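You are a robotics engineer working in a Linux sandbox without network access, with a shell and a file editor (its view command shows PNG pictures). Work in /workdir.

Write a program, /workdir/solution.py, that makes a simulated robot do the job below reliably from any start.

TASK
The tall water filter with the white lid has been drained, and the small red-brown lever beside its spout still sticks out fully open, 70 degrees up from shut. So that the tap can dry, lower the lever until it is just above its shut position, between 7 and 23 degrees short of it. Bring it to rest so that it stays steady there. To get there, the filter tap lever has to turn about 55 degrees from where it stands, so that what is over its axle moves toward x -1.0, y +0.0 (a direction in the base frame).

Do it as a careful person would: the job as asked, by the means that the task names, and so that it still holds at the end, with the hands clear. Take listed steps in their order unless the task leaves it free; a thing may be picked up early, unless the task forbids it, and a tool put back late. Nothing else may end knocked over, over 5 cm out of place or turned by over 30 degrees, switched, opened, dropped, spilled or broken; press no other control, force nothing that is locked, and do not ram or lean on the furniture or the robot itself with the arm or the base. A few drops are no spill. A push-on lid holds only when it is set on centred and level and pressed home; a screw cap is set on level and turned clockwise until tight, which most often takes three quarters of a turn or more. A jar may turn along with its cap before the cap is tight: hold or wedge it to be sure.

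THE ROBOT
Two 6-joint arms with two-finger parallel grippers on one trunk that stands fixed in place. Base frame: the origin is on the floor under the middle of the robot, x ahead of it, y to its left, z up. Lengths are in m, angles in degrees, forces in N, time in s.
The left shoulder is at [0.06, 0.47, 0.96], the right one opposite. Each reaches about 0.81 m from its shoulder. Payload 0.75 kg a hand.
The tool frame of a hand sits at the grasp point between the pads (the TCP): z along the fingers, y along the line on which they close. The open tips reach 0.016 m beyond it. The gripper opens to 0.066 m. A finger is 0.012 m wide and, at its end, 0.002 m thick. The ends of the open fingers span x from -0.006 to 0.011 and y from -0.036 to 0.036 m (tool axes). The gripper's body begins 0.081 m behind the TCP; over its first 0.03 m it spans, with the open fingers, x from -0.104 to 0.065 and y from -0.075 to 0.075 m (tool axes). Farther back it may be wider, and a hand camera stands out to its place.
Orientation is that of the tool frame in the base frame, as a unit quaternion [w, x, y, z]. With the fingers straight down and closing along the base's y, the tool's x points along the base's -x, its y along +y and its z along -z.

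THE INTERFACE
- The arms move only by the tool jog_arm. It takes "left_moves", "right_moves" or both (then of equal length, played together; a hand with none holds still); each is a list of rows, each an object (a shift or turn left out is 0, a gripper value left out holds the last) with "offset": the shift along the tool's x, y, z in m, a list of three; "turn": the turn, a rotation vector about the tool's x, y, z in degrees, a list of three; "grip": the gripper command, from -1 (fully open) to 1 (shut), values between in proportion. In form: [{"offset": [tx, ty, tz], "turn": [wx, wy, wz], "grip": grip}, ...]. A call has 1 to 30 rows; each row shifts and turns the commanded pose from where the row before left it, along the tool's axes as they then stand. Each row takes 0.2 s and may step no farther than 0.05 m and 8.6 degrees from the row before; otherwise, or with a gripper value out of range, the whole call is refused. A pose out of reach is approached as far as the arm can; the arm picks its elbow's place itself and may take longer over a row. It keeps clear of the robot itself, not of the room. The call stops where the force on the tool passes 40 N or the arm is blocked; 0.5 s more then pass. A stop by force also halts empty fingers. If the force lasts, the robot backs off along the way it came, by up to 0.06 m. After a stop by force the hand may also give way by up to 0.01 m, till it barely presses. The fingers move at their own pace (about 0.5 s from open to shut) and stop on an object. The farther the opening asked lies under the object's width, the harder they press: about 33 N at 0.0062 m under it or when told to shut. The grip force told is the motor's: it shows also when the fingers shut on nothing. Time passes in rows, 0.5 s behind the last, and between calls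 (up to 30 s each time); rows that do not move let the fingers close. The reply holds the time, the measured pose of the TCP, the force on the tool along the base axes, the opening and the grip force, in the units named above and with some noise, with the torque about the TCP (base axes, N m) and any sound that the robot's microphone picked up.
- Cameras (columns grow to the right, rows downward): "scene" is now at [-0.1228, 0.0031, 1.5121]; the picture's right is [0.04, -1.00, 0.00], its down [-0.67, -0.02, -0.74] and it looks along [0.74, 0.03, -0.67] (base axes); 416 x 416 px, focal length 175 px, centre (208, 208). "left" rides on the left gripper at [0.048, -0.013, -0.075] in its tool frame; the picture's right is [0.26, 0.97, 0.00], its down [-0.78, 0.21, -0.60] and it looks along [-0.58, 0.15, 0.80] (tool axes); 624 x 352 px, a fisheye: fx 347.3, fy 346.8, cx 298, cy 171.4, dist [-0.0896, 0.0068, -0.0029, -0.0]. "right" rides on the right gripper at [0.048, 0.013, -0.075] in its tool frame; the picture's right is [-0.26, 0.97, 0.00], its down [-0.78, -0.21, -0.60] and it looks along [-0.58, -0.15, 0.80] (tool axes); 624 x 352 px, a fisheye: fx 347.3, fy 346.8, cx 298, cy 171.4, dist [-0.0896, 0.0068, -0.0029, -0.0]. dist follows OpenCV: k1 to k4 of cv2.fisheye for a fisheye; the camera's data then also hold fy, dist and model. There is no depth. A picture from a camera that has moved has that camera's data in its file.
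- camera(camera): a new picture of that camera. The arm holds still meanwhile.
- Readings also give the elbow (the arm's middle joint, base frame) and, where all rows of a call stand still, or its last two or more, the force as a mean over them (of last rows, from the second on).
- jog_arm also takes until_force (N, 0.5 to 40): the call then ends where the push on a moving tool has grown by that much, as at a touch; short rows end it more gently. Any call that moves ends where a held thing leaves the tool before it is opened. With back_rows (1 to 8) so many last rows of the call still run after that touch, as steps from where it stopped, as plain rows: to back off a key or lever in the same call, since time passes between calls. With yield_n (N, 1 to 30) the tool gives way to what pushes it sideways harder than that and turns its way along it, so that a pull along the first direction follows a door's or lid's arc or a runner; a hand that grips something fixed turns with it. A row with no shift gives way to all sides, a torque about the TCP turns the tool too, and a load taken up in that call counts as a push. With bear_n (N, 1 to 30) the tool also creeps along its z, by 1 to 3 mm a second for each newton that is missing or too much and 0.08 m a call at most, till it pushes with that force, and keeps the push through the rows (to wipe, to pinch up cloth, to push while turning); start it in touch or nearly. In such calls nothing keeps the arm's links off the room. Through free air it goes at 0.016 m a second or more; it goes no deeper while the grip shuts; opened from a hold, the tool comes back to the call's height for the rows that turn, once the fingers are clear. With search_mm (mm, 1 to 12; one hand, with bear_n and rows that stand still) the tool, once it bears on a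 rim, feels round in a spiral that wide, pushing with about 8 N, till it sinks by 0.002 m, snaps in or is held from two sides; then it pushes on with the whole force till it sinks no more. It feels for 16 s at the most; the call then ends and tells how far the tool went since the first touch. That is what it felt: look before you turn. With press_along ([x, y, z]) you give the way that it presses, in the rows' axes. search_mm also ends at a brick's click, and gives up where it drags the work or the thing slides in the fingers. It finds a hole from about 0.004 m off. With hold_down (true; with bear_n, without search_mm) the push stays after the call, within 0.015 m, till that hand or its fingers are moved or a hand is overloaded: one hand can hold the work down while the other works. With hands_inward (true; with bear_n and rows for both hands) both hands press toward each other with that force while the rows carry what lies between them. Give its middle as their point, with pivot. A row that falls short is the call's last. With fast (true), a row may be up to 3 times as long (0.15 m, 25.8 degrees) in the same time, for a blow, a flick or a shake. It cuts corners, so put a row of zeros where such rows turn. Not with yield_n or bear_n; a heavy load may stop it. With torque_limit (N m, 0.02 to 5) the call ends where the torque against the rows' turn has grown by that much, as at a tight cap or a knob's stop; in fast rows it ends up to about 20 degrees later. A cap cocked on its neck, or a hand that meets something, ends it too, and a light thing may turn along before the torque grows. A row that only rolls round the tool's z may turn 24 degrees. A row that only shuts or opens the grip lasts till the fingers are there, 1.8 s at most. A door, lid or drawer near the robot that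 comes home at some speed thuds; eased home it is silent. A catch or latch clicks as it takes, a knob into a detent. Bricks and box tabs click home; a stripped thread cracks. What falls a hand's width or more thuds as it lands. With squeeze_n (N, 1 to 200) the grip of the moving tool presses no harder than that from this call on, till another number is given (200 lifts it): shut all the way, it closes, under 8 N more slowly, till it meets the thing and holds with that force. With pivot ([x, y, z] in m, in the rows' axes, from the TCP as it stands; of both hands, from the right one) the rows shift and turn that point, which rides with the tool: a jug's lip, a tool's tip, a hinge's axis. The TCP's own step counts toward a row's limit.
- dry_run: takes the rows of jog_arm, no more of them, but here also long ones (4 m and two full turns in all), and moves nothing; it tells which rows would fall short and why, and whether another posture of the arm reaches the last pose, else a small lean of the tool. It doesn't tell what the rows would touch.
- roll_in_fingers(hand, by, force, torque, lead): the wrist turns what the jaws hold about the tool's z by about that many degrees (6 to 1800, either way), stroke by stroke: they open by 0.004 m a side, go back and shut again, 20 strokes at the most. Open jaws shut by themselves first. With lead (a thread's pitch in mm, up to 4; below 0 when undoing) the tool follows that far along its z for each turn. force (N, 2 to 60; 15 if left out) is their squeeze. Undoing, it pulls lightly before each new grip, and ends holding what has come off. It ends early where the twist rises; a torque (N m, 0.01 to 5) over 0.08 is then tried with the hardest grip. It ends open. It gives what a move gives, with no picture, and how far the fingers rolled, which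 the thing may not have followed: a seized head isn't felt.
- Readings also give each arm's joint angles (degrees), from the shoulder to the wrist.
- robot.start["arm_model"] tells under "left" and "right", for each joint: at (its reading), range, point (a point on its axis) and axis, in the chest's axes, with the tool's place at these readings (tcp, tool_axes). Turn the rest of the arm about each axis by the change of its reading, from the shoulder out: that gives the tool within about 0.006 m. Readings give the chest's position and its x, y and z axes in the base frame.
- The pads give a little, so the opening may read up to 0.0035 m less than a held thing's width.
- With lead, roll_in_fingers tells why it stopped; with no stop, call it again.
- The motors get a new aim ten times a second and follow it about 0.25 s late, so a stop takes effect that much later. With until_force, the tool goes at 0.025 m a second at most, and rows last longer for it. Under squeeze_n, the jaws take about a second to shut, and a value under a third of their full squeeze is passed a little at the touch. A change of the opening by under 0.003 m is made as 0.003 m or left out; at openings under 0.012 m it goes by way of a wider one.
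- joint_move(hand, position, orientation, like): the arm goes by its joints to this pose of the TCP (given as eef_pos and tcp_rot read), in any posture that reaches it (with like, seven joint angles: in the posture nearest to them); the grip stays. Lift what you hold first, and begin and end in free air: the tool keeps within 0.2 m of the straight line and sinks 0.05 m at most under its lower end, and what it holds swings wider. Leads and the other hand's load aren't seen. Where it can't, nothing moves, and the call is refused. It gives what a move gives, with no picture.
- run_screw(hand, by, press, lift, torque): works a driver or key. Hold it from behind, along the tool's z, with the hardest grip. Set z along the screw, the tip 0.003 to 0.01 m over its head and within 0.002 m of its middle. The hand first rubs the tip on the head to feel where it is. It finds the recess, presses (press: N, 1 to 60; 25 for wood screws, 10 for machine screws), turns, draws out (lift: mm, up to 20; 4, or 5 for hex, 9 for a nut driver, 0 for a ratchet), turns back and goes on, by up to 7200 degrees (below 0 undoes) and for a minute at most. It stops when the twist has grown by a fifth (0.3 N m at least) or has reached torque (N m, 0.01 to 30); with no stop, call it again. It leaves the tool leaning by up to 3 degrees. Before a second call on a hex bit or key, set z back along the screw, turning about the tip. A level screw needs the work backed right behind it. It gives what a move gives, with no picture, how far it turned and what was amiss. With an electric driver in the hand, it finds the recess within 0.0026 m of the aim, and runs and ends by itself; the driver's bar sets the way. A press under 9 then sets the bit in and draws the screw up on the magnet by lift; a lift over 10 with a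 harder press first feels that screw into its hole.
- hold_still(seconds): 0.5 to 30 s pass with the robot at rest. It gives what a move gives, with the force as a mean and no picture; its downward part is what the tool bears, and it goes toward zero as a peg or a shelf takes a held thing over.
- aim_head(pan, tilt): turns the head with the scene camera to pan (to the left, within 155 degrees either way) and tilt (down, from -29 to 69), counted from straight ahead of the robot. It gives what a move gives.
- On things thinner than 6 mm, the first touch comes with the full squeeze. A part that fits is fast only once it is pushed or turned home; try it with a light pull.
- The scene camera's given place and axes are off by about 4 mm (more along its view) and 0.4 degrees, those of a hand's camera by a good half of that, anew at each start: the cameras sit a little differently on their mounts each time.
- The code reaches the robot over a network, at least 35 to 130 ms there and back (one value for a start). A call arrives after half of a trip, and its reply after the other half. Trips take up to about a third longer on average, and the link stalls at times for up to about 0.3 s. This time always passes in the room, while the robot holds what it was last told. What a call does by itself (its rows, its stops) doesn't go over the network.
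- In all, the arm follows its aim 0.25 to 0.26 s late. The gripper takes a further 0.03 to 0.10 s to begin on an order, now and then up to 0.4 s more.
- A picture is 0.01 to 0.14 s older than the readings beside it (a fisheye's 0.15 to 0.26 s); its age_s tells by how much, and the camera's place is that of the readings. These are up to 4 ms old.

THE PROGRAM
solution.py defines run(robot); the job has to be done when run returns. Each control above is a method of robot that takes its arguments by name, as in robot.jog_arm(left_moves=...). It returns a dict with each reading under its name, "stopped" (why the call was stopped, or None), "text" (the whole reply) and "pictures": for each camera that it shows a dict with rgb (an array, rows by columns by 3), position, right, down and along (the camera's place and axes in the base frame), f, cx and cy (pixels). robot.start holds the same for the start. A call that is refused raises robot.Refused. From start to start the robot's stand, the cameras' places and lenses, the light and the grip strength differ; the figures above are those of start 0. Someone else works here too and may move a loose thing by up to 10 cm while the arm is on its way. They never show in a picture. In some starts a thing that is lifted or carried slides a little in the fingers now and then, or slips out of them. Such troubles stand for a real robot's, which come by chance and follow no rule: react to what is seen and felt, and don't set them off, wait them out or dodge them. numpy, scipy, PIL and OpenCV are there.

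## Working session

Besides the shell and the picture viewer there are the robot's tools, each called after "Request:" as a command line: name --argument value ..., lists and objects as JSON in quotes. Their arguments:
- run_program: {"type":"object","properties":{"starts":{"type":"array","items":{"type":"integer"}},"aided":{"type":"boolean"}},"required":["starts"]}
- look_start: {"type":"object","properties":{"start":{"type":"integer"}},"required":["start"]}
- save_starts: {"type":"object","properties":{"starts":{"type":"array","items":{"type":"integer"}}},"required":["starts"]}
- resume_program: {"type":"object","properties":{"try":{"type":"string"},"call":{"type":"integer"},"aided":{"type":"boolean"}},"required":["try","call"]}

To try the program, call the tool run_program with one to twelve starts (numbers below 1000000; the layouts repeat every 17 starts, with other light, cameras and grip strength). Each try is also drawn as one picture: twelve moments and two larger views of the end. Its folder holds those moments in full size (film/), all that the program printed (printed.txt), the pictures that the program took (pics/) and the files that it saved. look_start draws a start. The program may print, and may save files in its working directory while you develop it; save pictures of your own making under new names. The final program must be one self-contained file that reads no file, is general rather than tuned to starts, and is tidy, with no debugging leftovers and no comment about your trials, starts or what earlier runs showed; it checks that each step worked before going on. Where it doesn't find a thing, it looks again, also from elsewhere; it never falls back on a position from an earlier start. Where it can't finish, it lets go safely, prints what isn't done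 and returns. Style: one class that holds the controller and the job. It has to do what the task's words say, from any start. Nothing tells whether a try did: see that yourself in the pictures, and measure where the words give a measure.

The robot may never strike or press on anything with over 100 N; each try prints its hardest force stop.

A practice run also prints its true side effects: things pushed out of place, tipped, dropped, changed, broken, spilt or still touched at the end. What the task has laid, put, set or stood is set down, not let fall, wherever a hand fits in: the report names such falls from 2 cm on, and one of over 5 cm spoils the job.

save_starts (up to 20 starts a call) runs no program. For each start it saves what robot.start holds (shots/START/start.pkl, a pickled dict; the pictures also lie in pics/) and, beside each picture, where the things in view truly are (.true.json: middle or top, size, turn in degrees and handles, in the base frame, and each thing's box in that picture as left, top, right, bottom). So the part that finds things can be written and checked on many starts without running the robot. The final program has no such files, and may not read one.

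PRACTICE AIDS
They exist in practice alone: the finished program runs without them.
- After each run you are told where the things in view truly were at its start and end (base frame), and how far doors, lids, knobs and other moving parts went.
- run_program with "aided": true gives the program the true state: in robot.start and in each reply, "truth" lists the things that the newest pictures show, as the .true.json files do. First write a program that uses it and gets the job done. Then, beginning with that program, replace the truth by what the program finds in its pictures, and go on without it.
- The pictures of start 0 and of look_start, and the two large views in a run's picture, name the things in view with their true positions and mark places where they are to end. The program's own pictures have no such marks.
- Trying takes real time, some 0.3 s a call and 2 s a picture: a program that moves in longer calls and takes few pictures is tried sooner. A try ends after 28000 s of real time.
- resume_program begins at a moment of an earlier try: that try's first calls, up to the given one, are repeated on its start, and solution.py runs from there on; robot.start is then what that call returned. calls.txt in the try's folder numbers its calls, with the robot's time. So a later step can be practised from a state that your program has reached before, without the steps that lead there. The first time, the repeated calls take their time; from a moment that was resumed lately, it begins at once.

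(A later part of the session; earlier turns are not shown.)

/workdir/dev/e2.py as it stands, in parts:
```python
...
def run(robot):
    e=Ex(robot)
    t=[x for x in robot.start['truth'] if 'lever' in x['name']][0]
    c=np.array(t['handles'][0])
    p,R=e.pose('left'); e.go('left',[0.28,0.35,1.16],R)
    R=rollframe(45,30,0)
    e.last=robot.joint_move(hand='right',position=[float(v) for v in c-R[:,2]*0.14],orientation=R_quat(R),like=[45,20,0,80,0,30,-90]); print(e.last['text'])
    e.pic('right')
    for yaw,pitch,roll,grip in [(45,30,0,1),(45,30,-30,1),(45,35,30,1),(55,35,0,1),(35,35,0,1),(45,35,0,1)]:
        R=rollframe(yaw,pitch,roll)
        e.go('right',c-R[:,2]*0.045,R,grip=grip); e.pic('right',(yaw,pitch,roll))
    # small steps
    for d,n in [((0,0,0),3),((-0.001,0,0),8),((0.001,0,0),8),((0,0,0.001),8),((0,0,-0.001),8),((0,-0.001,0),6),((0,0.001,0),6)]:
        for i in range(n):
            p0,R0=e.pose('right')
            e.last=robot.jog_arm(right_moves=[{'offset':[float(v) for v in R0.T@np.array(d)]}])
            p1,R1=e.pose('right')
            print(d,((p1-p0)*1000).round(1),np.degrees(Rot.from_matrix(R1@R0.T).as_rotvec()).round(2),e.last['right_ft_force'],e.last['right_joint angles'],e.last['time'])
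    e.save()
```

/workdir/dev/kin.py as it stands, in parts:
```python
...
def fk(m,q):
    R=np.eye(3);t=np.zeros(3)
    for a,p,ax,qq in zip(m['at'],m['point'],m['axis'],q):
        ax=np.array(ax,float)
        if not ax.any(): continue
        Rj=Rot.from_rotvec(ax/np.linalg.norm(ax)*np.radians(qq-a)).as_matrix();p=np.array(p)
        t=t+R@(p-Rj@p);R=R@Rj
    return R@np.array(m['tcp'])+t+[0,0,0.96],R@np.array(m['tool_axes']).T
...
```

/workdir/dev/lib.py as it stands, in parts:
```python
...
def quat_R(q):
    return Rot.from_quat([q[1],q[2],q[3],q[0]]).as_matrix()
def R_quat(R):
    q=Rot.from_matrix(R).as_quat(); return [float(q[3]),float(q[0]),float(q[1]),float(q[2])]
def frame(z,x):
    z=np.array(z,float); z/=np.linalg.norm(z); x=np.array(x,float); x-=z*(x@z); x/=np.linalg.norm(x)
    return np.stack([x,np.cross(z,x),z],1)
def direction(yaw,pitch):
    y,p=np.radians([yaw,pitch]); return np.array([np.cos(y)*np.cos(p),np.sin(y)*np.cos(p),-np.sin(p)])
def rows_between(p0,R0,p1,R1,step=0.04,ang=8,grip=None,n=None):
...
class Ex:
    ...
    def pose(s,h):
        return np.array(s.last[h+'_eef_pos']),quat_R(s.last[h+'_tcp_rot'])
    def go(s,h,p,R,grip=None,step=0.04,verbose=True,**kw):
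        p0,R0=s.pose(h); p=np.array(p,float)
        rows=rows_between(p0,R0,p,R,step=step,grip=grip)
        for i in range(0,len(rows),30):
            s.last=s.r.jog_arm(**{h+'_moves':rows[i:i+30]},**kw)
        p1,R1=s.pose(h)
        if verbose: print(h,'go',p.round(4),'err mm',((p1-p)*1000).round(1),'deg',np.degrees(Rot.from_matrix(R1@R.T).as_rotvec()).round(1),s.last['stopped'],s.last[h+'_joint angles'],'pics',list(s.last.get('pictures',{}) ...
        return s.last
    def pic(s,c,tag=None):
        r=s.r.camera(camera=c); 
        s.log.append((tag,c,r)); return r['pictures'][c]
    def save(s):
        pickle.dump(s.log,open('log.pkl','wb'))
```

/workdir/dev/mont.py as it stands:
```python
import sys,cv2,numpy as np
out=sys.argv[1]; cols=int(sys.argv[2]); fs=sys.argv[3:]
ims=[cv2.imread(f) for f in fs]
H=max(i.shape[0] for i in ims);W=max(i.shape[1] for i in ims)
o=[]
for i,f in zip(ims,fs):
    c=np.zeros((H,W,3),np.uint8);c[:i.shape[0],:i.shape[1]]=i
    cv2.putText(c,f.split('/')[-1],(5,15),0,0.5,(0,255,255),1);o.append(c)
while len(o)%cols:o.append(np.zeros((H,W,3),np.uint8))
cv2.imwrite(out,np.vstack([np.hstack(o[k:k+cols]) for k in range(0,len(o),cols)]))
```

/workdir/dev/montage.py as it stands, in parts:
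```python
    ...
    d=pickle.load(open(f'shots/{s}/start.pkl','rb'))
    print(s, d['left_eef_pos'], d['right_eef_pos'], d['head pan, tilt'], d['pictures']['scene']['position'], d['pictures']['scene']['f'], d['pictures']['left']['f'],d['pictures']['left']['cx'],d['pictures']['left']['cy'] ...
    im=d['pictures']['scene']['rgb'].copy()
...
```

View /workdir/dev/m.png

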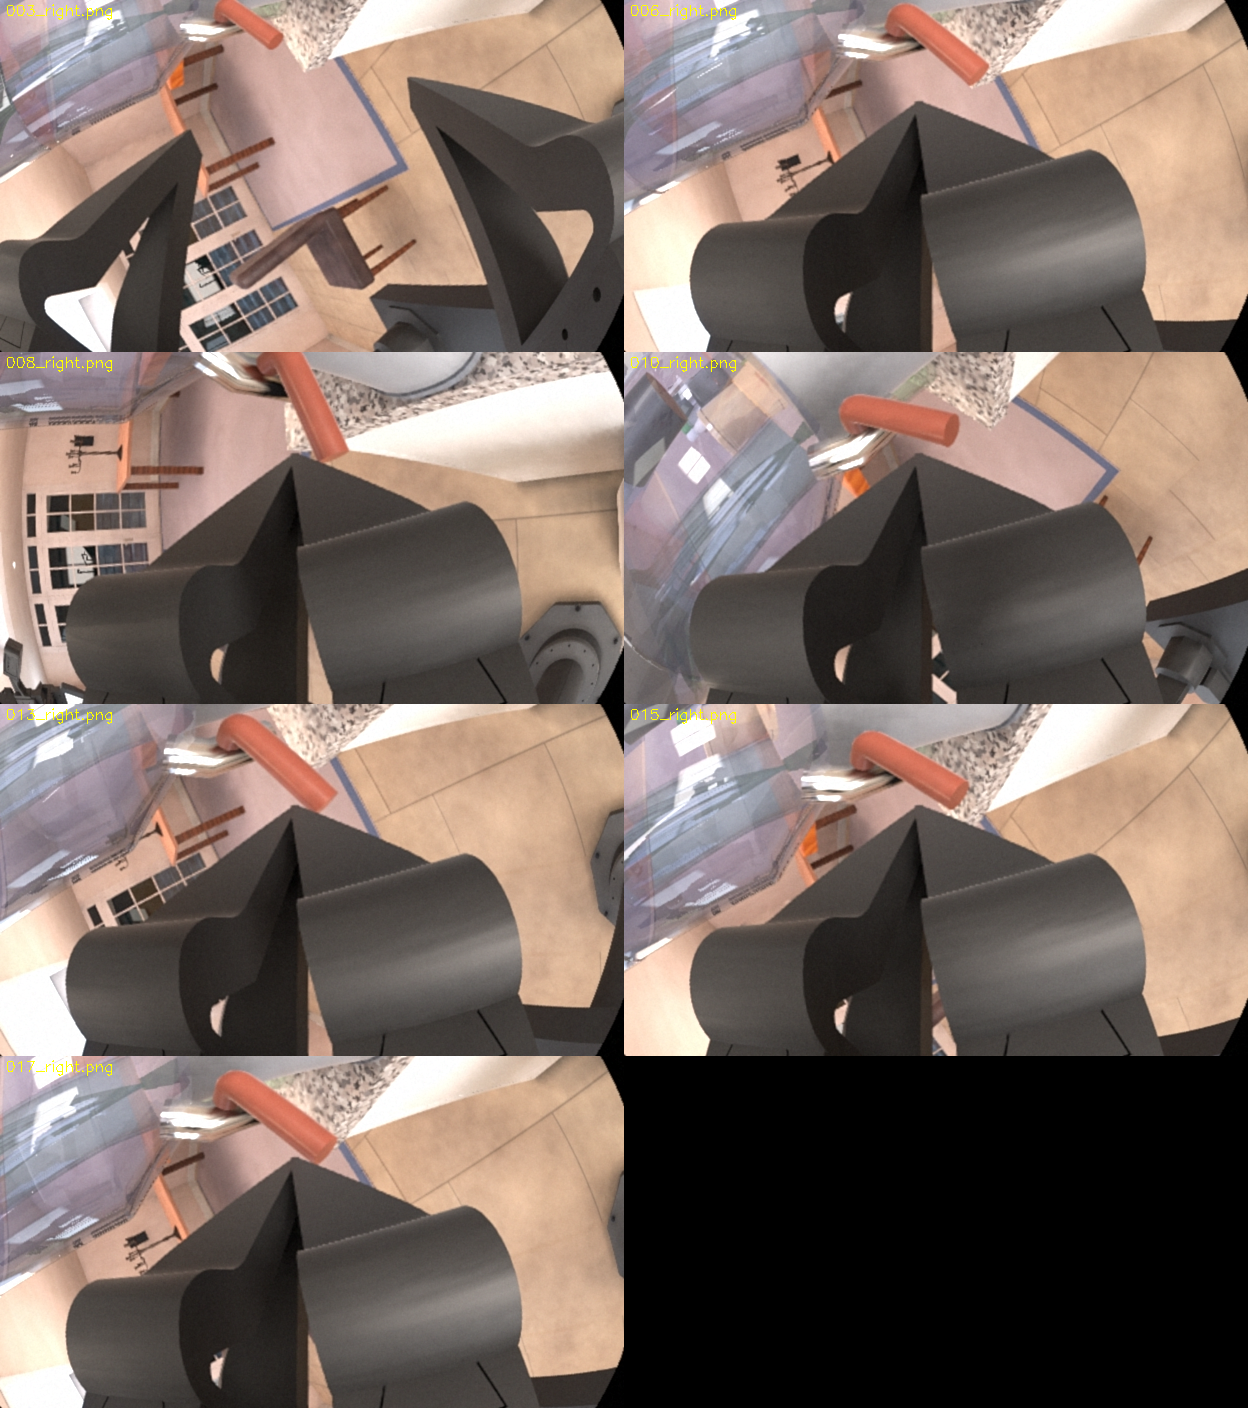

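```bash
cd /workdir; cat > dev/e3.py <<'E'
def rollframe(yaw,pitch,roll):
    z=direction(yaw,pitch); R=frame(z,direction(yaw-90,0))
    return R@Rot.from_rotvec([0,0,np.radians(roll)]).as_matrix()
def run(robot):
    e=Ex(robot)
    t=[x for x in robot.start['truth'] if 'lever' in x['name']][0]
    c=np.array(t['handles'][0])
    p,R=e.pose('left'); e.go('left',[0.28,0.35,1.16],R)
    R=rollframe(40,35,15); p=c-R[:,2]*0.11
    e.last=robot.joint_move(hand='right',position=[float(v) for v in p],orientation=R_quat(R),like=[45,20,0,80,0,30,-90])
    log=[(p,R,e.last)]
    rng=np.random.default_rng(1)
    p0=p.copy()
    def to(p1,n=None):
        nonlocal p
        rows=rows_between(p,R,p1,R,n=n)
        r=robot.jog_arm(right_moves=rows); p=p1.copy(); log.append((p,R,r))
    for ax in range(3):
        d=np.eye(3)[ax]
        for s in [1,2,3,4,5,4,3,2,1,0,-1,-2,-3,-4,-5,-4,-3,-2,-1,0]:
            to(p0+d*s*0.004)
    for i in range(40):
        to(p0+rng.uniform(-0.015,0.015,3))
    pickle.dump((robot.start['arm_model'],log),open('log.pkl','wb'))
E
cat dev/lib.py dev/e3.py > solution.py
```

```text
(no output)
```

Request:
run_program --starts '[2,3,4]' --aided true

```text
start 2: the program ran to its end; ended at 87 s after 102 calls; force stops 0; side effects: none; picture: runs/005_start2/film.png
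truly, at the start (base frame, m): filter tap lever middle [0.564, 0.002, 1.055], turned to 70.0 degrees (shut 0.0, open 70.0)
truly, at the end (base frame, m): filter tap lever middle [0.564, 0.002, 1.055], turned to 70.0 degrees (shut 0.0, open 70.0); water filter tank middle [0.717, 0.028, 1.055], turned -90.0 degrees; filter top tank middle [0.715, 0.028, 1.216], turned -90.0 degrees; filter lid middle [0.715, 0.027, 1.314], turned -90.0 degrees; slim vase middle [0.727, 0.165, 1.09], turned -90.0 degrees; tied tulip bunch middle [0.73, 0.154, 1.241], turned -90.0 degrees
truly, parts that move: filter tap lever turns from 0 (shut) to 70 (open) degrees: 70 at the start, 70 to 70 on the way, 70 at the end
left go [0.28 0.35 1.16] err mm [ 3.3 -1.9  1.3] deg [-0.3  0.2 -0.1] None [28.4, -16.4, 0.0, 87.6, 0.2, 109.4, 28.3] pics []

start 3: the program ran to its end; ended at 87 s after 102 calls; force stops 0; side effects: none; picture: runs/005_start3/film.png
truly, at the start (base frame, m): filter tap lever middle [0.564, -0.048, 1.055], turned to 70.0 degrees (shut 0.0, open 70.0)
truly, at the end (base frame, m): filter tap lever middle [0.564, -0.048, 1.055], turned to 70.0 degrees (shut 0.0, open 70.0); water filter tank middle [0.717, -0.022, 1.055], turned -90.0 degrees; filter top tank middle [0.715, -0.022, 1.216], turned -90.0 degrees; filter lid middle [0.715, -0.023, 1.314], turned -90.0 degrees; slim vase middle [0.727, 0.115, 1.09], turned -90.0 degrees; tied tulip bunch middle [0.73, 0.104, 1.241], turned -90.0 degrees
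truly, parts that move: filter tap lever turns from 0 (shut) to 70 (open) degrees: 70 at the start, 70 to 70 on the way, 70 at the end
left go [0.28 0.35 1.16] err mm [ 2.7 -0.6 -3.5] deg [-0.2  0.6 -0.1] None [28.3, -16.7, 0.0, 88.9, 0.2, 108.8, 28.1] pics []

start 4: the program ran to its end; ended at 85 s after 102 calls; force stops 0; side effects: none; picture: runs/005_start4/film.png
truly, at the start (base frame, m): filter tap lever middle [0.564, 0.052, 1.055], turned to 70.0 degrees (shut 0.0, open 70.0); slim vase middle [0.727, 0.215, 1.09], turned -90.0 degrees
truly, at the end (base frame, m): filter tap lever middle [0.564, 0.052, 1.055], turned to 70.0 degrees (shut 0.0, open 70.0); water filter tank middle [0.717, 0.078, 1.055], turned -90.0 degrees; filter top tank middle [0.715, 0.078, 1.216], turned -90.0 degrees; filter lid middle [0.715, 0.077, 1.314], turned -90.0 degrees; slim vase middle [0.727, 0.215, 1.09], turned -90.0 degrees; tied tulip bunch middle [0.73, 0.204, 1.241], turned -90.0 degrees
truly, parts that move: filter tap lever turns from 0 (shut) to 70 (open) degrees: 70 at the start, 70 to 70 on the way, 70 at the end
left go [0.28 0.35 1.16] err mm [ 2.3 -2.  -1.9] deg [-0.2  0.5  0. ] None [28.7, -16.5, 0.0, 88.5, 0.2, 109.0, 28.6] pics []
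```

```bash
cd /workdir; python3 -c "import matplotlib; print(matplotlib.__version__)"; cat > dev/an3.py <<'E'
import sys; sys.path.insert(0,'dev')
from kin import *
idx=[0,1,3,4,5,6]
def ikf(m,p,R,q0):
    def f(x):
        q=np.zeros(7);q[idx]=x;pp,RR=fk(m,q)
        return np.r_[(pp-p)*1000,np.degrees(Rot.from_matrix(RR@R.T).as_rotvec())]
    return least_squares(f,np.array(q0,float)[idx]).x
img=np.full((6*200,1500,3),255,np.uint8)
for k,s in enumerate((2,3,4)):
    m,log=pickle.load(open(f'runs/005_start{s}/log.pkl','rb'));m=m['right']
    QC=[];QM=[];Q=[]
    for p,R,r in log:
        q=r['right_joint angles']
        QC.append(ikf(m,p,R,q));QM.append(ikf(m,np.array(r['right_eef_pos']),quat_R(r['right_tcp_rot']),q));Q.append(np.array(q)[idx])
    QC,QM,Q=map(np.array,(QC,QM,Q))
    print(s,'model-vs-read',(QM-Q).mean(0).round(2),(QM-Q).std(0).round(2))
    g=QC-QM;dq=np.diff(QM,axis=0,prepend=QM[:1])
    for j in range(6):
        up=dq[:,j]>0.25;dn=dq[:,j]<-0.25
        print(' joint',j,'gap up %.2f+-%.2f  down %.2f+-%.2f'%(g[up,j].mean(),g[up,j].std(),g[dn,j].mean(),g[dn,j].std()))
        for arr,col in((QC,(255,0,0)),(QM,(0,0,255))):
            sc=90/np.abs(QC[:,j]-QC[:,j].mean()).max()
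            pts=np.stack([k*500+np.arange(len(arr))*4.9,j*200+100-(arr[:,j]-QC[:,j].mean())*sc],1).astype(np.int32)
            cv2.polylines(img,[pts],False,col,1,cv2.LINE_AA)
        cv2.putText(img,'%d +-%.1f'%(j,90/sc),(k*500,j*200+15),0,0.5,(0,0,0))
    E=np.array([np.array(r['right_eef_pos'])-p for p,R,r in log])*1000
    print(' pos err',E.mean(0).round(1),E.std(0).round(1))
cv2.imwrite('dev/m.png',img)
E
python3 dev/an3.py
```

```text
2 model-vs-read [ 0.   -0.02  0.03 -0.   -0.01  0.01] [0.04 0.04 0.05 0.11 0.07 0.11]
 joint 0 gap up 0.20+-0.08  down -0.20+-0.07
 joint 1 gap up -0.14+-0.09  down -2.51+-0.13
 joint 2 gap up 0.04+-0.25  down -1.10+-0.19
 joint 3 gap up 0.29+-0.15  down -0.08+-0.21
 joint 4 gap up 0.15+-0.19  down -0.31+-0.16
 joint 5 gap up 0.05+-0.21  down -0.43+-0.15
 pos err [  1.3   0.9 -16.3] [2.7 2.3 8. ]
3 model-vs-read [ 0.    0.    0.01  0.01  0.   -0.01] [0.04 0.04 0.06 0.13 0.07 0.14]
 joint 0 gap up 0.10+-0.18  down -0.30+-0.15
 joint 1 gap up -0.12+-0.21  down -2.51+-0.26
 joint 2 gap up 0.27+-0.26  down -0.95+-0.26
 joint 3 gap up 0.70+-0.28  down 0.30+-0.33
 joint 4 gap up 0.01+-0.28  down -0.50+-0.16
 joint 5 gap up -0.17+-0.39  down -0.65+-0.32
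 pos err [  1.2   0.8 -14.8] [3.  2.5 7. ]
4 model-vs-read [ 0.    0.01 -0.02 -0.    0.01  0.01] [0.04 0.04 0.07 0.1  0.08 0.11]
 joint 0 gap up 0.20+-0.04  down -0.16+-0.05
 joint 1 gap up -0.13+-0.13  down -2.75+-0.21
 joint 2 gap up 0.11+-0.20  down -0.86+-0.25
 joint 3 gap up 0.01+-0.16  down -0.31+-0.16
 joint 4 gap up 0.03+-0.15  down -0.46+-0.19
 joint 5 gap up 0.42+-0.12  down -0.01+-0.15
 pos err [  1.7   1.5 -19. ] [2.2 2.6 9.3]Traceback (most recent call last):
  File "<string>", line 1, in <module>
    import matplotlib; print(matplotlib.__version__)
    ^^^^^^^^^^^^^^^^^
ModuleNotFoundError: No module named 'matplotlib'
```

View /workdir/dev/m.png

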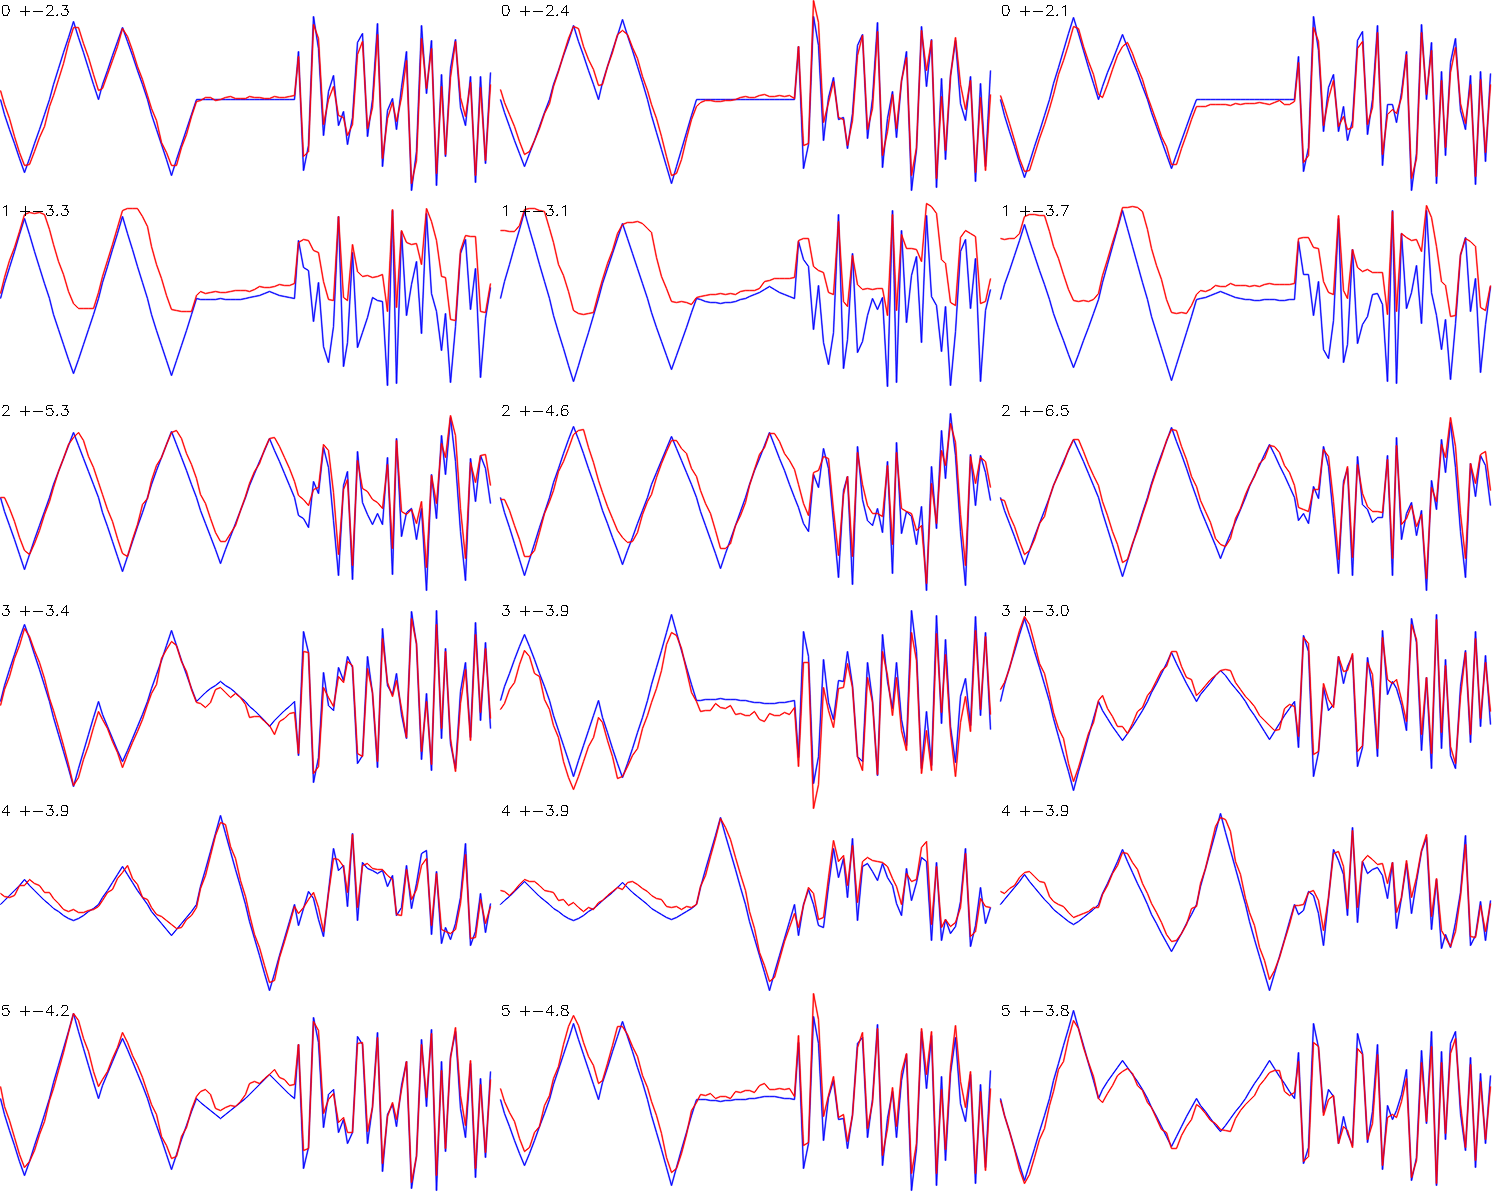

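```bash
cd /workdir; python3 - <<'E'
import cv2,numpy as np,pickle,sys
sys.path.insert(0,'dev')
from lib import *
L=[('003_start0/pics/008',310,50),('003_start0/pics/014',300,115),('003_start0/pics/016',270,70),('004_start2/pics/010',270,75),('004_start2/pics/013',270,65),('004_start2/pics/015',280,65)]
o=[]
for f,u,v in L:
    im=cv2.imread(f'runs/{f}_right.png');v=max(v,65)
    o.append(cv2.resize(im[v-65:v+65,u-80:u+80],None,fx=3,fy=3,interpolation=cv2.INTER_CUBIC))
cv2.imwrite('dev/m.png',np.vstack([np.hstack(o[:3]),np.hstack(o[3:])]))
for s in range(0,17,3):
    d=pickle.load(open(f'shots/{s}/start.pkl','rb'));p=d['pictures']['right'];R=quat_R(d['right_tcp_rot'])
    print((R.T@(p['position']-d['right_eef_pos'])).round(4),(R.T@p['along']).round(3),(R.T@p['right']).round(3))
E
```

```text
[ 0.0479  0.0129 -0.0745] [-0.575 -0.153  0.803] [-0.256  0.967  0.001]
[ 0.0474  0.0127 -0.0744] [-0.578 -0.153  0.802] [-0.257  0.967 -0.   ]
[ 0.0477  0.0126 -0.0746] [-0.576 -0.154  0.803] [-0.257  0.966  0.001]
[ 0.0475  0.0126 -0.075 ] [-0.578 -0.155  0.801] [-0.258  0.966  0.   ]
[ 0.0473  0.0126 -0.0748] [-0.575 -0.153  0.804] [-0.257  0.966  0.   ]
[ 0.0471  0.0129 -0.0748] [-0.578 -0.152  0.802] [-0.257  0.966 -0.002]
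```

View /workdir/dev/m.png

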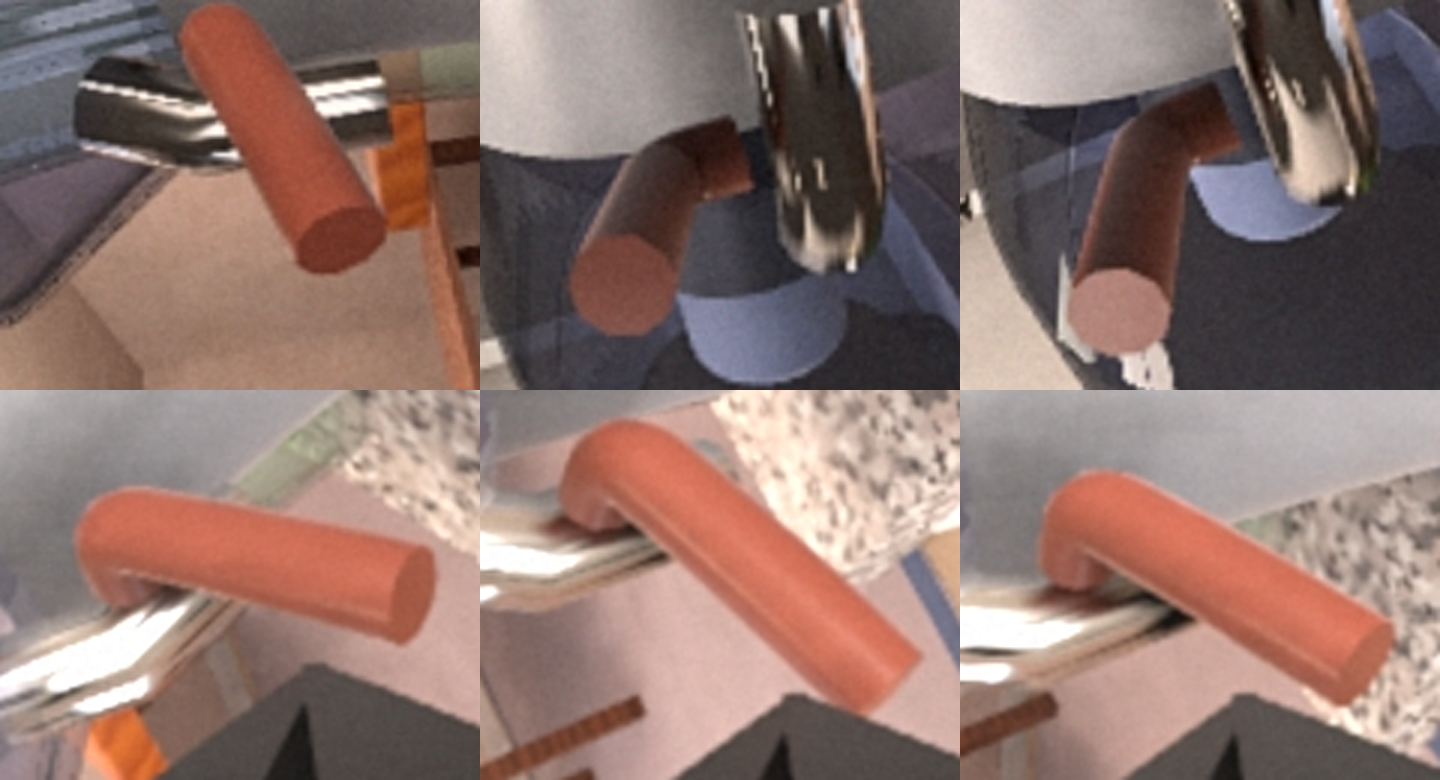

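```bash
cd /workdir; cat > dev/e4.py <<'E'
def rollframe(yaw,pitch,roll):
    z=direction(yaw,pitch); R=frame(z,direction(yaw-90,0))
    return R@Rot.from_rotvec([0,0,np.radians(roll)]).as_matrix()
def run(robot):
    e=Ex(robot)
    t=[x for x in robot.start['truth'] if 'lever' in x['name']][0]
    c=np.array(t['centre'])
    p,R=e.pose('left'); e.go('left',[0.28,0.35,1.16],R)
    cam=np.array([0.048,0.013,-0.075]); along=np.array([-0.58,-0.15,0.80]); down=np.array([-0.78,-0.21,-0.6]); right=np.array([-0.26,0.97,0])
    first=True
    for yaw,pitch,roll,dist,du,dv in [(15,35,15,0.33,0,-0.1),(45,33,12,0.22,0,-0.2),(45,33,12,0.15,0,-0.25),(45,33,12,0.15,0.3,-0.1),(45,33,12,0.15,-0.2,-0.1),(45,33,12,0.125,0,-0.2),(20,35,12,0.13,0,-0.2),(0,35,20,0.13,0,-0.2),(10,30,60,0.13,0,-0.2),(45,33,12,0.125,0,-0.2)]:
        R=rollframe(yaw,pitch,roll)
        v=along+du*right+dv*down; v/=np.linalg.norm(v)
        p=c-R@(cam+dist*v)+[0,0,0.008]
        if first:
            e.last=robot.joint_move(hand='right',position=[float(v) for v in p],orientation=R_quat(R),like=[45,20,0,80,-20,30,-60]); first=False
            print(e.last['right_joint angles'])
            e.pic('scene')
        else: e.go('right',p,R)
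        robot.hold_still(seconds=0.5)
        e.pic('right',(yaw,pitch,roll,dist,e.last))
    e.save()
E
cat dev/lib.py dev/e4.py > solution.py
```

```text
(no output)
```

Request:
run_program --starts '[0,1,2,5,6,7]' --aided true

```text
start 0: the program ran to its end; ended at 31 s after 32 calls; force stops 0; side effects: none; picture: runs/006_start0/film.png
truly, at the start (base frame, m): filter tap lever middle [0.564, -0.048, 1.055], turned to 70.0 degrees (shut 0.0, open 70.0)
truly, at the end (base frame, m): filter tap lever middle [0.578, -0.043, 1.055], turned to 70.0 degrees (shut 0.0, open 70.0); water filter tank middle [0.731, -0.017, 1.055], turned -90.0 degrees; filter top tank middle [0.729, -0.018, 1.216], turned -90.0 degrees; slim vase middle [0.727, 0.115, 1.09], turned -90.0 degrees; filter lid middle [0.729, -0.019, 1.314], turned -90.0 degrees; tied tulip bunch middle [0.729, 0.107, 1.241], turned -90.0 degrees; glass cake stand middle [0.864, -0.335, 0.977], turned -90.0 degrees; crumb brush middle [0.883, -0.345, 1.049], turned -1.0 degrees
truly, parts that move: filter tap lever turns from 0 (shut) to 70 (open) degrees: 70 at the start, 70 to 70 on the way, 70 at the end
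left go [0.28 0.35 1.16] err mm [ 2.2 -1.4  0.4] deg [-0.5  0.6 -0.1] None [28.4, -16.6, 0.0, 88.0, 0.3, 109.4, 28.3] pics []
[51.9, -12.0, 0.0, 106.8, -42.5, 47.4, -19.2]
right go [ 0.5119 -0.1573  1.1143] err mm [-6.9 -0.5  5.7] deg [ 0.1 -0.6  0.6] None [30.5, 4.0, 0.0, 91.4, 25.2, 30.4, -108.7] pics []
right go [ 0.5307 -0.0921  1.0951] err mm [ 2.  -0.6  1.8] deg [0.3 0.2 0.3] None [35.9, 16.0, 0.0, 79.0, 16.5, 29.4, -97.4] pics []
right go [ 0.5759 -0.095   1.1126] err mm [-8.   7.1 -8.2] deg [-0.5  0.8  1. ] None [33.8, 23.1, 0.0, 66.2, 17.2, 36.5, -98.7] pics []
right go [ 0.5267 -0.1001  1.0595] err mm [14.8 -2.  -8.4] deg [-0.2  0.5 -1. ] None [34.8, 17.8, 0.0, 84.8, 20.4, 22.6, -101.9] pics []
right go [ 0.5439 -0.0736  1.0827] err mm [-5.3 -5.7 15.8] deg [ 0.7 -1.6 -0.2] None [37.3, 18.0, 0.0, 76.7, 13.1, 27.5, -94.1] pics []
right go [ 0.5323 -0.0657  1.0857] err mm [-0.6  1.   0. ] deg [0.1 0.  0.4] None [47.6, 23.0, 0.0, 69.3, -34.5, 41.3, -34.2] pics []
right go [ 0.5276 -0.0535  1.085 ] err mm [-0.7  0.9  0.1] deg [0.  0.2 0.3] None [53.9, 33.8, 0.0, 51.5, -47.0, 64.1, -6.9] pics []
right go [ 0.5255 -0.0572  1.0793] err mm [  2.2   6.9 -18.8] deg [-1.7  1.2 -0.6] None [52.8, 28.7, 0.0, 66.9, -52.4, 48.7, 35.8] pics []
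right go [ 0.5439 -0.0736  1.0827] err mm [-1.4 -4.2  2. ] deg [ 0.6 -0.   0.1] None [36.8, 19.5, 0.0, 76.4, 15.6, 27.8, -96.0] pics []

start 1: the program ran to its end; ended at 29 s after 32 calls; force stops 1, the hardest at 40 N; side effects: none; picture: runs/006_start1/film.png
truly, at the start (base frame, m): filter tap lever middle [0.564, 0.052, 1.055], turned to 70.0 degrees (shut 0.0, open 70.0); slim vase middle [0.727, 0.215, 1.09], turned -90.0 degrees
truly, at the end (base frame, m): filter tap lever middle [0.574, 0.06, 1.055], turned to 70.0 degrees (shut 0.0, open 70.0); water filter tank middle [0.728, 0.083, 1.055], turned -91.0 degrees; slim vase middle [0.727, 0.215, 1.09], turned -90.0 degrees; filter top tank middle [0.726, 0.083, 1.216], turned -91.0 degrees; filter lid middle [0.725, 0.081, 1.314], turned -91.0 degrees; tied tulip bunch middle [0.729, 0.208, 1.241], turned -90.0 degrees; glass cake stand middle [0.864, -0.235, 0.977], turned -90.0 degrees; crumb brush middle [0.883, -0.245, 1.049], turned -1.0 degrees
truly, parts that move: filter tap lever turns from 0 (shut) to 70 (open) degrees: 70 at the start, 70 to 70 on the way, 70 at the end
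left go [0.28 0.35 1.16] err mm [ 4.1 -2.5 -3.7] deg [-0.1  0.6  0. ] None [28.5, -16.4, 0.0, 88.6, 0.2, 108.6, 28.5] pics []
[61.4, 2.3, 0.0, 90.4, -46.7, 55.2, -11.8]
right go [ 0.5119 -0.0573  1.1143] err mm [-2.4  4.9 -1.1] deg [-0.4 -0.4  0.7] None [42.0, 17.4, 0.0, 73.9, 5.2, 31.9, -84.9] pics []
right go [0.5307 0.0079 1.0951] err mm [ 3.  -2.6  2.1] deg [ 0.4  0.3 -0.1] None [45.1, 30.7, 0.0, 55.8, 0.0, 36.5, -77.5] pics []
right go [0.5759 0.005  1.1126] err mm [-11.1  12.3  -4.4] deg [-0.5  0.8  1.3] stopped in row 2 (right hand): the force on the tool passed its limit at 40 N (the readings are from after the stop); the commanded pose is now the measured one [43.2, 42.5, 0.0, 32.2, 3.5, 49.2, -81.8] pics []
right go [ 5.2670e-01 -1.0000e-04  1.0595e+00] err mm [  4.2   1.9 -13.4] deg [-0.8  1.   0.2] None [45.0, 30.4, 0.0, 65.4, 0.2, 28.5, -78.1] pics []
right go [0.5439 0.0264 1.0827] err mm [-4.9 -7.2 21.6] deg [ 1.2 -1.3 -0.3] None [45.9, 33.6, 0.0, 50.5, -1.9, 37.2, -75.9] pics []
right go [0.5323 0.0343 1.0857] err mm [-0.8  2.2 -0.9] deg [ 0.  -0.   0.5] None [54.7, 47.7, 0.0, 26.6, -32.1, 60.3, -39.4] pics []
right go [0.5276 0.0465 1.085 ] err mm [ 2.8 -8.7 -1.6] deg [-5.2 -1.2 20.2] None [55.8, 53.0, 0.0, 16.8, -34.7, 66.3, -36.0] pics []
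right go [0.5255 0.0428 1.0793] err mm [-0.9 -0.7 -0.1] deg [-0.1 -0.2 -0. ] None [58.6, 56.5, 0.0, 13.4, -44.5, 68.4, 19.2] pics []
right go [0.5439 0.0264 1.0827] err mm [  0.3   2.5 -16.4] deg [-0.9  1.1 -0.1] None [46.1, 37.8, 0.0, 48.6, -1.5, 38.0, -76.1] pics []

start 2: the program ran to its end; ended at 30 s after 32 calls; force stops 0; side effects: water filter is still touched; picture: runs/006_start2/film.png
truly, at the start (base frame, m): filter tap lever middle [0.564, 0.002, 1.055], turned to 70.0 degrees (shut 0.0, open 70.0)
truly, at the end (base frame, m): filter tap lever middle [0.576, 0.019, 1.055], turned to 70.0 degrees (shut 0.0, open 70.0); water filter tank middle [0.731, 0.037, 1.055], turned -93.0 degrees; slim vase middle [0.727, 0.165, 1.09], turned -90.0 degrees; filter top tank middle [0.729, 0.036, 1.216], turned -93.0 degrees; filter lid middle [0.728, 0.033, 1.315], turned -93.0 degrees; tied tulip bunch middle [0.728, 0.159, 1.241], turned -90.0 degrees; glass cake stand middle [0.864, -0.285, 0.977], turned -90.0 degrees; crumb brush middle [0.883, -0.295, 1.049], turned -1.0 degrees
truly, parts that move: filter tap lever turns from 0 (shut) to 70 (open) degrees: 70 at the start, 70 to 70 on the way, 70 at the end
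left go [0.28 0.35 1.16] err mm [ 4.  -2.4  1.1] deg [-0.3  0.2 -0.1] None [28.5, -16.3, 0.0, 87.6, 0.3, 109.3, 28.4] pics []
[57.5, -4.1, 0.0, 99.0, -45.1, 51.0, -14.2]
right go [ 0.5119 -0.1073  1.1143] err mm [-5.1 -4.9 11.7] deg [ 0.1 -1.2  0.4] None [36.1, 8.9, 0.0, 84.0, 14.5, 30.4, -96.2] pics []
right go [ 0.5307 -0.0421  1.0951] err mm [ 4.2 -1.2  1.1] deg [0.2 0.4 0. ] None [40.7, 23.0, 0.0, 68.4, 7.3, 32.1, -86.2] pics []
right go [ 0.5759 -0.045   1.1126] err mm [-9.4  8.1 -4.9] deg [-0.2  0.7  0.9] None [38.7, 30.3, 0.0, 54.2, 9.7, 39.8, -89.2] pics []
right go [ 0.5267 -0.0501  1.0595] err mm [ 14.8  -4.9 -16.6] deg [-0.8  0.8 -0.8] None [39.6, 23.9, 0.0, 76.7, 9.3, 23.9, -89.2] pics []
right go [ 0.5439 -0.0236  1.0827] err mm [-5.5 -4.8 20.9] deg [ 1.2 -1.7 -0.1] None [42.0, 24.8, 0.0, 65.4, 4.4, 30.8, -83.5] pics []
right go [ 0.5323 -0.0157  1.0857] err mm [-0.5  3.   0. ] deg [0.  0.3 0.3] None [51.5, 32.8, 0.0, 53.1, -34.0, 49.0, -34.8] pics []
right go [ 0.5276 -0.0035  1.085 ] err mm [ 0.6  0.4 -0.8] deg [-0.4  0.1  0.8] None [56.8, 54.4, 0.0, 13.4, -44.0, 78.3, -18.7] pics []
right go [ 0.5255 -0.0072  1.0793] err mm [ 4.  11.5  5.8] deg [-5.6  4.  -2.8] None [56.6, 60.1, 0.0, 1.9, -41.6, 80.0, 9.4] pics []
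right go [ 0.5439 -0.0236  1.0827] err mm [ 18.1  22.  -10.4] deg [-6.2 11.5  2.5] None [41.0, 58.5, 0.0, 1.9, 7.3, 75.4, -81.5] pics []

start 5: the program ran to its end; ended at 28 s after 32 calls; force stops 1, the hardest at 40 N; side effects: none; picture: runs/006_start5/film.png
truly, at the start (base frame, m): filter tap lever middle [0.564, 0.002, 1.055], turned to 70.0 degrees (shut 0.0, open 70.0)
truly, at the end (base frame, m): filter tap lever middle [0.575, 0.009, 1.055], turned to 70.0 degrees (shut 0.0, open 70.0); water filter tank middle [0.728, 0.033, 1.055], turned -91.0 degrees; filter top tank middle [0.726, 0.032, 1.216], turned -91.0 degrees; slim vase middle [0.727, 0.165, 1.09], turned -90.0 degrees; filter lid middle [0.726, 0.031, 1.314], turned -91.0 degrees; tied tulip bunch middle [0.729, 0.157, 1.241], turned -90.0 degrees; glass cake stand middle [0.864, -0.285, 0.977], turned -90.0 degrees; crumb brush middle [0.883, -0.295, 1.049], turned -1.0 degrees
truly, parts that move: filter tap lever turns from 0 (shut) to 70 (open) degrees: 70 at the start, 70 to 70 on the way, 70 at the end
left go [0.28 0.35 1.16] err mm [ 3.2 -4.2 -2.3] deg [-0.2  0.8  0. ] None [28.8, -16.1, 0.0, 88.1, 0.4, 109.1, 28.7] pics []
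[57.4, -4.1, 0.0, 99.1, -44.9, 50.9, -14.5]
right go [ 0.5119 -0.1073  1.1143] err mm [-4.6 -5.5 12.6] deg [ 0.4 -1.3  0.2] None [36.0, 8.7, 0.0, 84.2, 14.9, 30.0, -96.4] pics []
right go [ 0.5307 -0.0421  1.0951] err mm [ 2.5 -0.5 -1. ] deg [ 0.4  0.3 -0.1] None [41.0, 22.6, 0.0, 69.5, 6.8, 31.0, -85.7] pics []
right go [ 0.5759 -0.045   1.1126] err mm [-8.7  9.5 -4.4] deg [-0.7  1.1  1. ] None [38.7, 31.1, 0.0, 52.4, 9.4, 41.4, -89.0] pics []
right go [ 0.5267 -0.0501  1.0595] err mm [  5.3   0.7 -14.5] deg [-1.2  1.1  0.2] None [40.5, 23.3, 0.0, 77.0, 9.1, 24.7, -89.1] pics []
right go [ 0.5439 -0.0236  1.0827] err mm [-7.3 -4.9 21. ] deg [ 1.4 -1.8 -0.1] None [42.1, 24.5, 0.0, 66.0, 4.5, 30.4, -83.6] pics []
right go [ 0.5323 -0.0157  1.0857] err mm [-0.9  1.9  0.8] deg [-0.   0.4  0.4] None [51.4, 32.6, 0.0, 53.3, -33.9, 49.1, -34.9] pics []
right go [ 0.5276 -0.0035  1.085 ] err mm [ 2.4 -0.   1.2] deg [ 0.  -0.2  1.1] None [56.6, 52.5, 0.0, 17.0, -44.1, 76.4, -17.5] pics []
right go [ 0.5255 -0.0072  1.0793] err mm [  0.1   4.8 -26.1] deg [-2.   1.4 -0.2] None [56.0, 38.4, 0.0, 51.5, -49.7, 54.8, 32.0] pics []
right go [ 0.5439 -0.0236  1.0827] err mm [-0.6 -2.9  1.5] deg [ 0.2 -0.2 -0.2] None [41.8, 26.8, 0.0, 64.9, 4.7, 31.1, -83.6] pics []

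start 6: the program ran to its end; ended at 28 s after 32 calls; force stops 0; side effects: none; picture: runs/006_start6/film.png
truly, at the start (base frame, m): filter tap lever middle [0.564, -0.048, 1.055], turned to 70.0 degrees (shut 0.0, open 70.0)
truly, at the end (base frame, m): filter tap lever middle [0.578, -0.042, 1.055], turned to 70.0 degrees (shut 0.0, open 70.0); water filter tank middle [0.731, -0.017, 1.055], turned -90.0 degrees; filter top tank middle [0.73, -0.017, 1.216], turned -90.0 degrees; slim vase middle [0.727, 0.115, 1.09], turned -90.0 degrees; filter lid middle [0.729, -0.019, 1.314], turned -90.0 degrees; tied tulip bunch middle [0.729, 0.107, 1.241], turned -90.0 degrees; glass cake stand middle [0.864, -0.335, 0.977], turned -90.0 degrees; crumb brush middle [0.883, -0.345, 1.049], turned -1.0 degrees
truly, parts that move: filter tap lever turns from 0 (shut) to 70 (open) degrees: 70 at the start, 70 to 70 on the way, 70 at the end
left go [0.28 0.35 1.16] err mm [-0.7  1.  -0.8] deg [ 0.5 -0.1  0.1] None [28.7, -17.4, 0.0, 89.0, -0.2, 109.0, 28.5] pics []
[52.2, -11.8, 0.0, 106.8, -42.6, 47.5, -18.8]
right go [ 0.5119 -0.1573  1.1143] err mm [-3.7 -3.6  9.5] deg [ 0.4 -0.8  0.7] None [29.8, 4.1, 0.0, 90.7, 26.1, 30.9, -109.7] pics []
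right go [ 0.5307 -0.0921  1.0951] err mm [ 0.3 -2.5  0.3] deg [-0.   0.3  0.1] None [36.0, 15.6, 0.0, 79.7, 15.7, 29.3, -96.7] pics []
right go [ 0.5759 -0.095   1.1126] err mm [-5.6  9.3 -3.2] deg [-0.4  0.6  0.8] None [33.9, 23.8, 0.0, 64.3, 16.6, 37.3, -98.0] pics []
right go [ 0.5267 -0.1001  1.0595] err mm [ 12.4  -2.9 -15.7] deg [-0.5  0.9 -0.6] None [34.9, 17.8, 0.0, 86.1, 21.6, 21.9, -103.4] pics []
right go [ 0.5439 -0.0736  1.0827] err mm [-5.1 -4.3 20. ] deg [ 1.4 -1.5 -0.3] None [37.4, 18.0, 0.0, 76.2, 13.2, 27.6, -93.7] pics []
right go [ 0.5323 -0.0657  1.0857] err mm [-0.5  0.7  0.1] deg [-0.4  0.   0.2] None [47.6, 23.2, 0.0, 69.1, -34.7, 41.8, -34.3] pics []
right go [ 0.5276 -0.0535  1.085 ] err mm [ 0.2  0.5 -1.1] deg [ 0.4 -0.1  0.1] None [53.9, 33.7, 0.0, 52.2, -47.6, 63.6, -5.9] pics []
right go [ 0.5255 -0.0572  1.0793] err mm [  0.8   6.4 -22.4] deg [-1.9  1.3 -0.3] None [52.8, 28.5, 0.0, 67.8, -52.5, 48.3, 35.9] pics []
right go [ 0.5439 -0.0736  1.0827] err mm [-0.6 -3.4  3.6] deg [ 0.7 -0.  -0.2] None [36.9, 19.6, 0.0, 75.9, 14.7, 28.0, -95.0] pics []

start 7: the program ran to its end; ended at 28 s after 32 calls; force stops 0; side effects: none; picture: runs/006_start7/film.png
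truly, at the start (base frame, m): filter tap lever middle [0.564, 0.052, 1.055], turned to 70.0 degrees (shut 0.0, open 70.0); slim vase middle [0.727, 0.215, 1.09], turned -90.0 degrees
truly, at the end (base frame, m): filter tap lever middle [0.571, 0.06, 1.055], turned to 70.0 degrees (shut 0.0, open 70.0); water filter tank middle [0.725, 0.083, 1.055], turned -91.0 degrees; filter top tank middle [0.723, 0.082, 1.216], turned -91.0 degrees; slim vase middle [0.727, 0.215, 1.09], turned -90.0 degrees; filter lid middle [0.722, 0.081, 1.314], turned -91.0 degrees; tied tulip bunch middle [0.729, 0.207, 1.241], turned -90.0 degrees; glass cake stand middle [0.864, -0.235, 0.977], turned -90.0 degrees
truly, parts that move: filter tap lever turns from 0 (shut) to 70 (open) degrees: 70 at the start, 70 to 70 on the way, 70 at the end
left go [0.28 0.35 1.16] err mm [ 1.4 -2.8 -1.8] deg [-0.1  0.3 -0.1] None [29.0, -16.7, 0.0, 88.5, 0.1, 109.0, 28.9] pics []
[61.4, 4.2, 0.0, 89.4, -46.3, 55.2, -11.9]
right go [ 0.5119 -0.0573  1.1143] err mm [-6.  -2.1 13.8] deg [ 0.5 -1.1  0.5] None [41.6, 15.4, 0.0, 74.6, 5.8, 32.3, -85.4] pics []
right go [0.5307 0.0079 1.0951] err mm [ 2.6 -1.3  0.9] deg [ 0.3  0.1 -0. ] None [45.2, 30.7, 0.0, 56.1, -0.2, 36.1, -77.6] pics []
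right go [0.5759 0.005  1.1126] err mm [-10.6   9.6  -2.5] deg [-0.1  0.6  1.1] None [43.0, 41.5, 0.0, 34.0, 3.8, 48.1, -82.1] pics []
right go [ 5.2670e-01 -1.0000e-04  1.0595e+00] err mm [ 16.   -5.6 -19.1] deg [-1.3  1.  -0.8] None [43.9, 31.4, 0.0, 64.6, 0.2, 28.6, -78.6] pics []
right go [0.5439 0.0264 1.0827] err mm [-5.6 -5.3 21. ] deg [ 1.4 -1.5 -0.3] None [46.1, 33.6, 0.0, 50.8, -2.2, 36.6, -75.6] pics []
right go [0.5323 0.0343 1.0857] err mm [1.2 2.3 0.1] deg [-0.1  0.3  0.5] None [54.5, 49.2, 0.0, 23.3, -31.1, 61.9, -40.8] pics []
right go [0.5276 0.0465 1.085 ] err mm [ 4.6 -8.6  0.3] deg [-5.9 -0.8 22.4] None [55.2, 54.0, 0.0, 14.0, -32.3, 67.0, -39.9] pics []
right go [0.5255 0.0428 1.0793] err mm [  0.9   2.9 -26.3] deg [-1.7  1.1 -0.2] None [58.7, 61.2, 0.0, 8.4, -43.9, 70.4, 17.7] pics []
right go [0.5439 0.0264 1.0827] err mm [ 8.2 10.5 -2.4] deg [-3.8  4.9 -1.1] None [46.2, 59.2, 0.0, 2.2, -1.5, 67.7, -75.4] pics []
```

```bash
cd /workdir; python3 dev/mont.py dev/m.png 2 $(ls runs/006_start5/pics/*_right.png | sed -n '2,7p')
```

```text
(no output)
```

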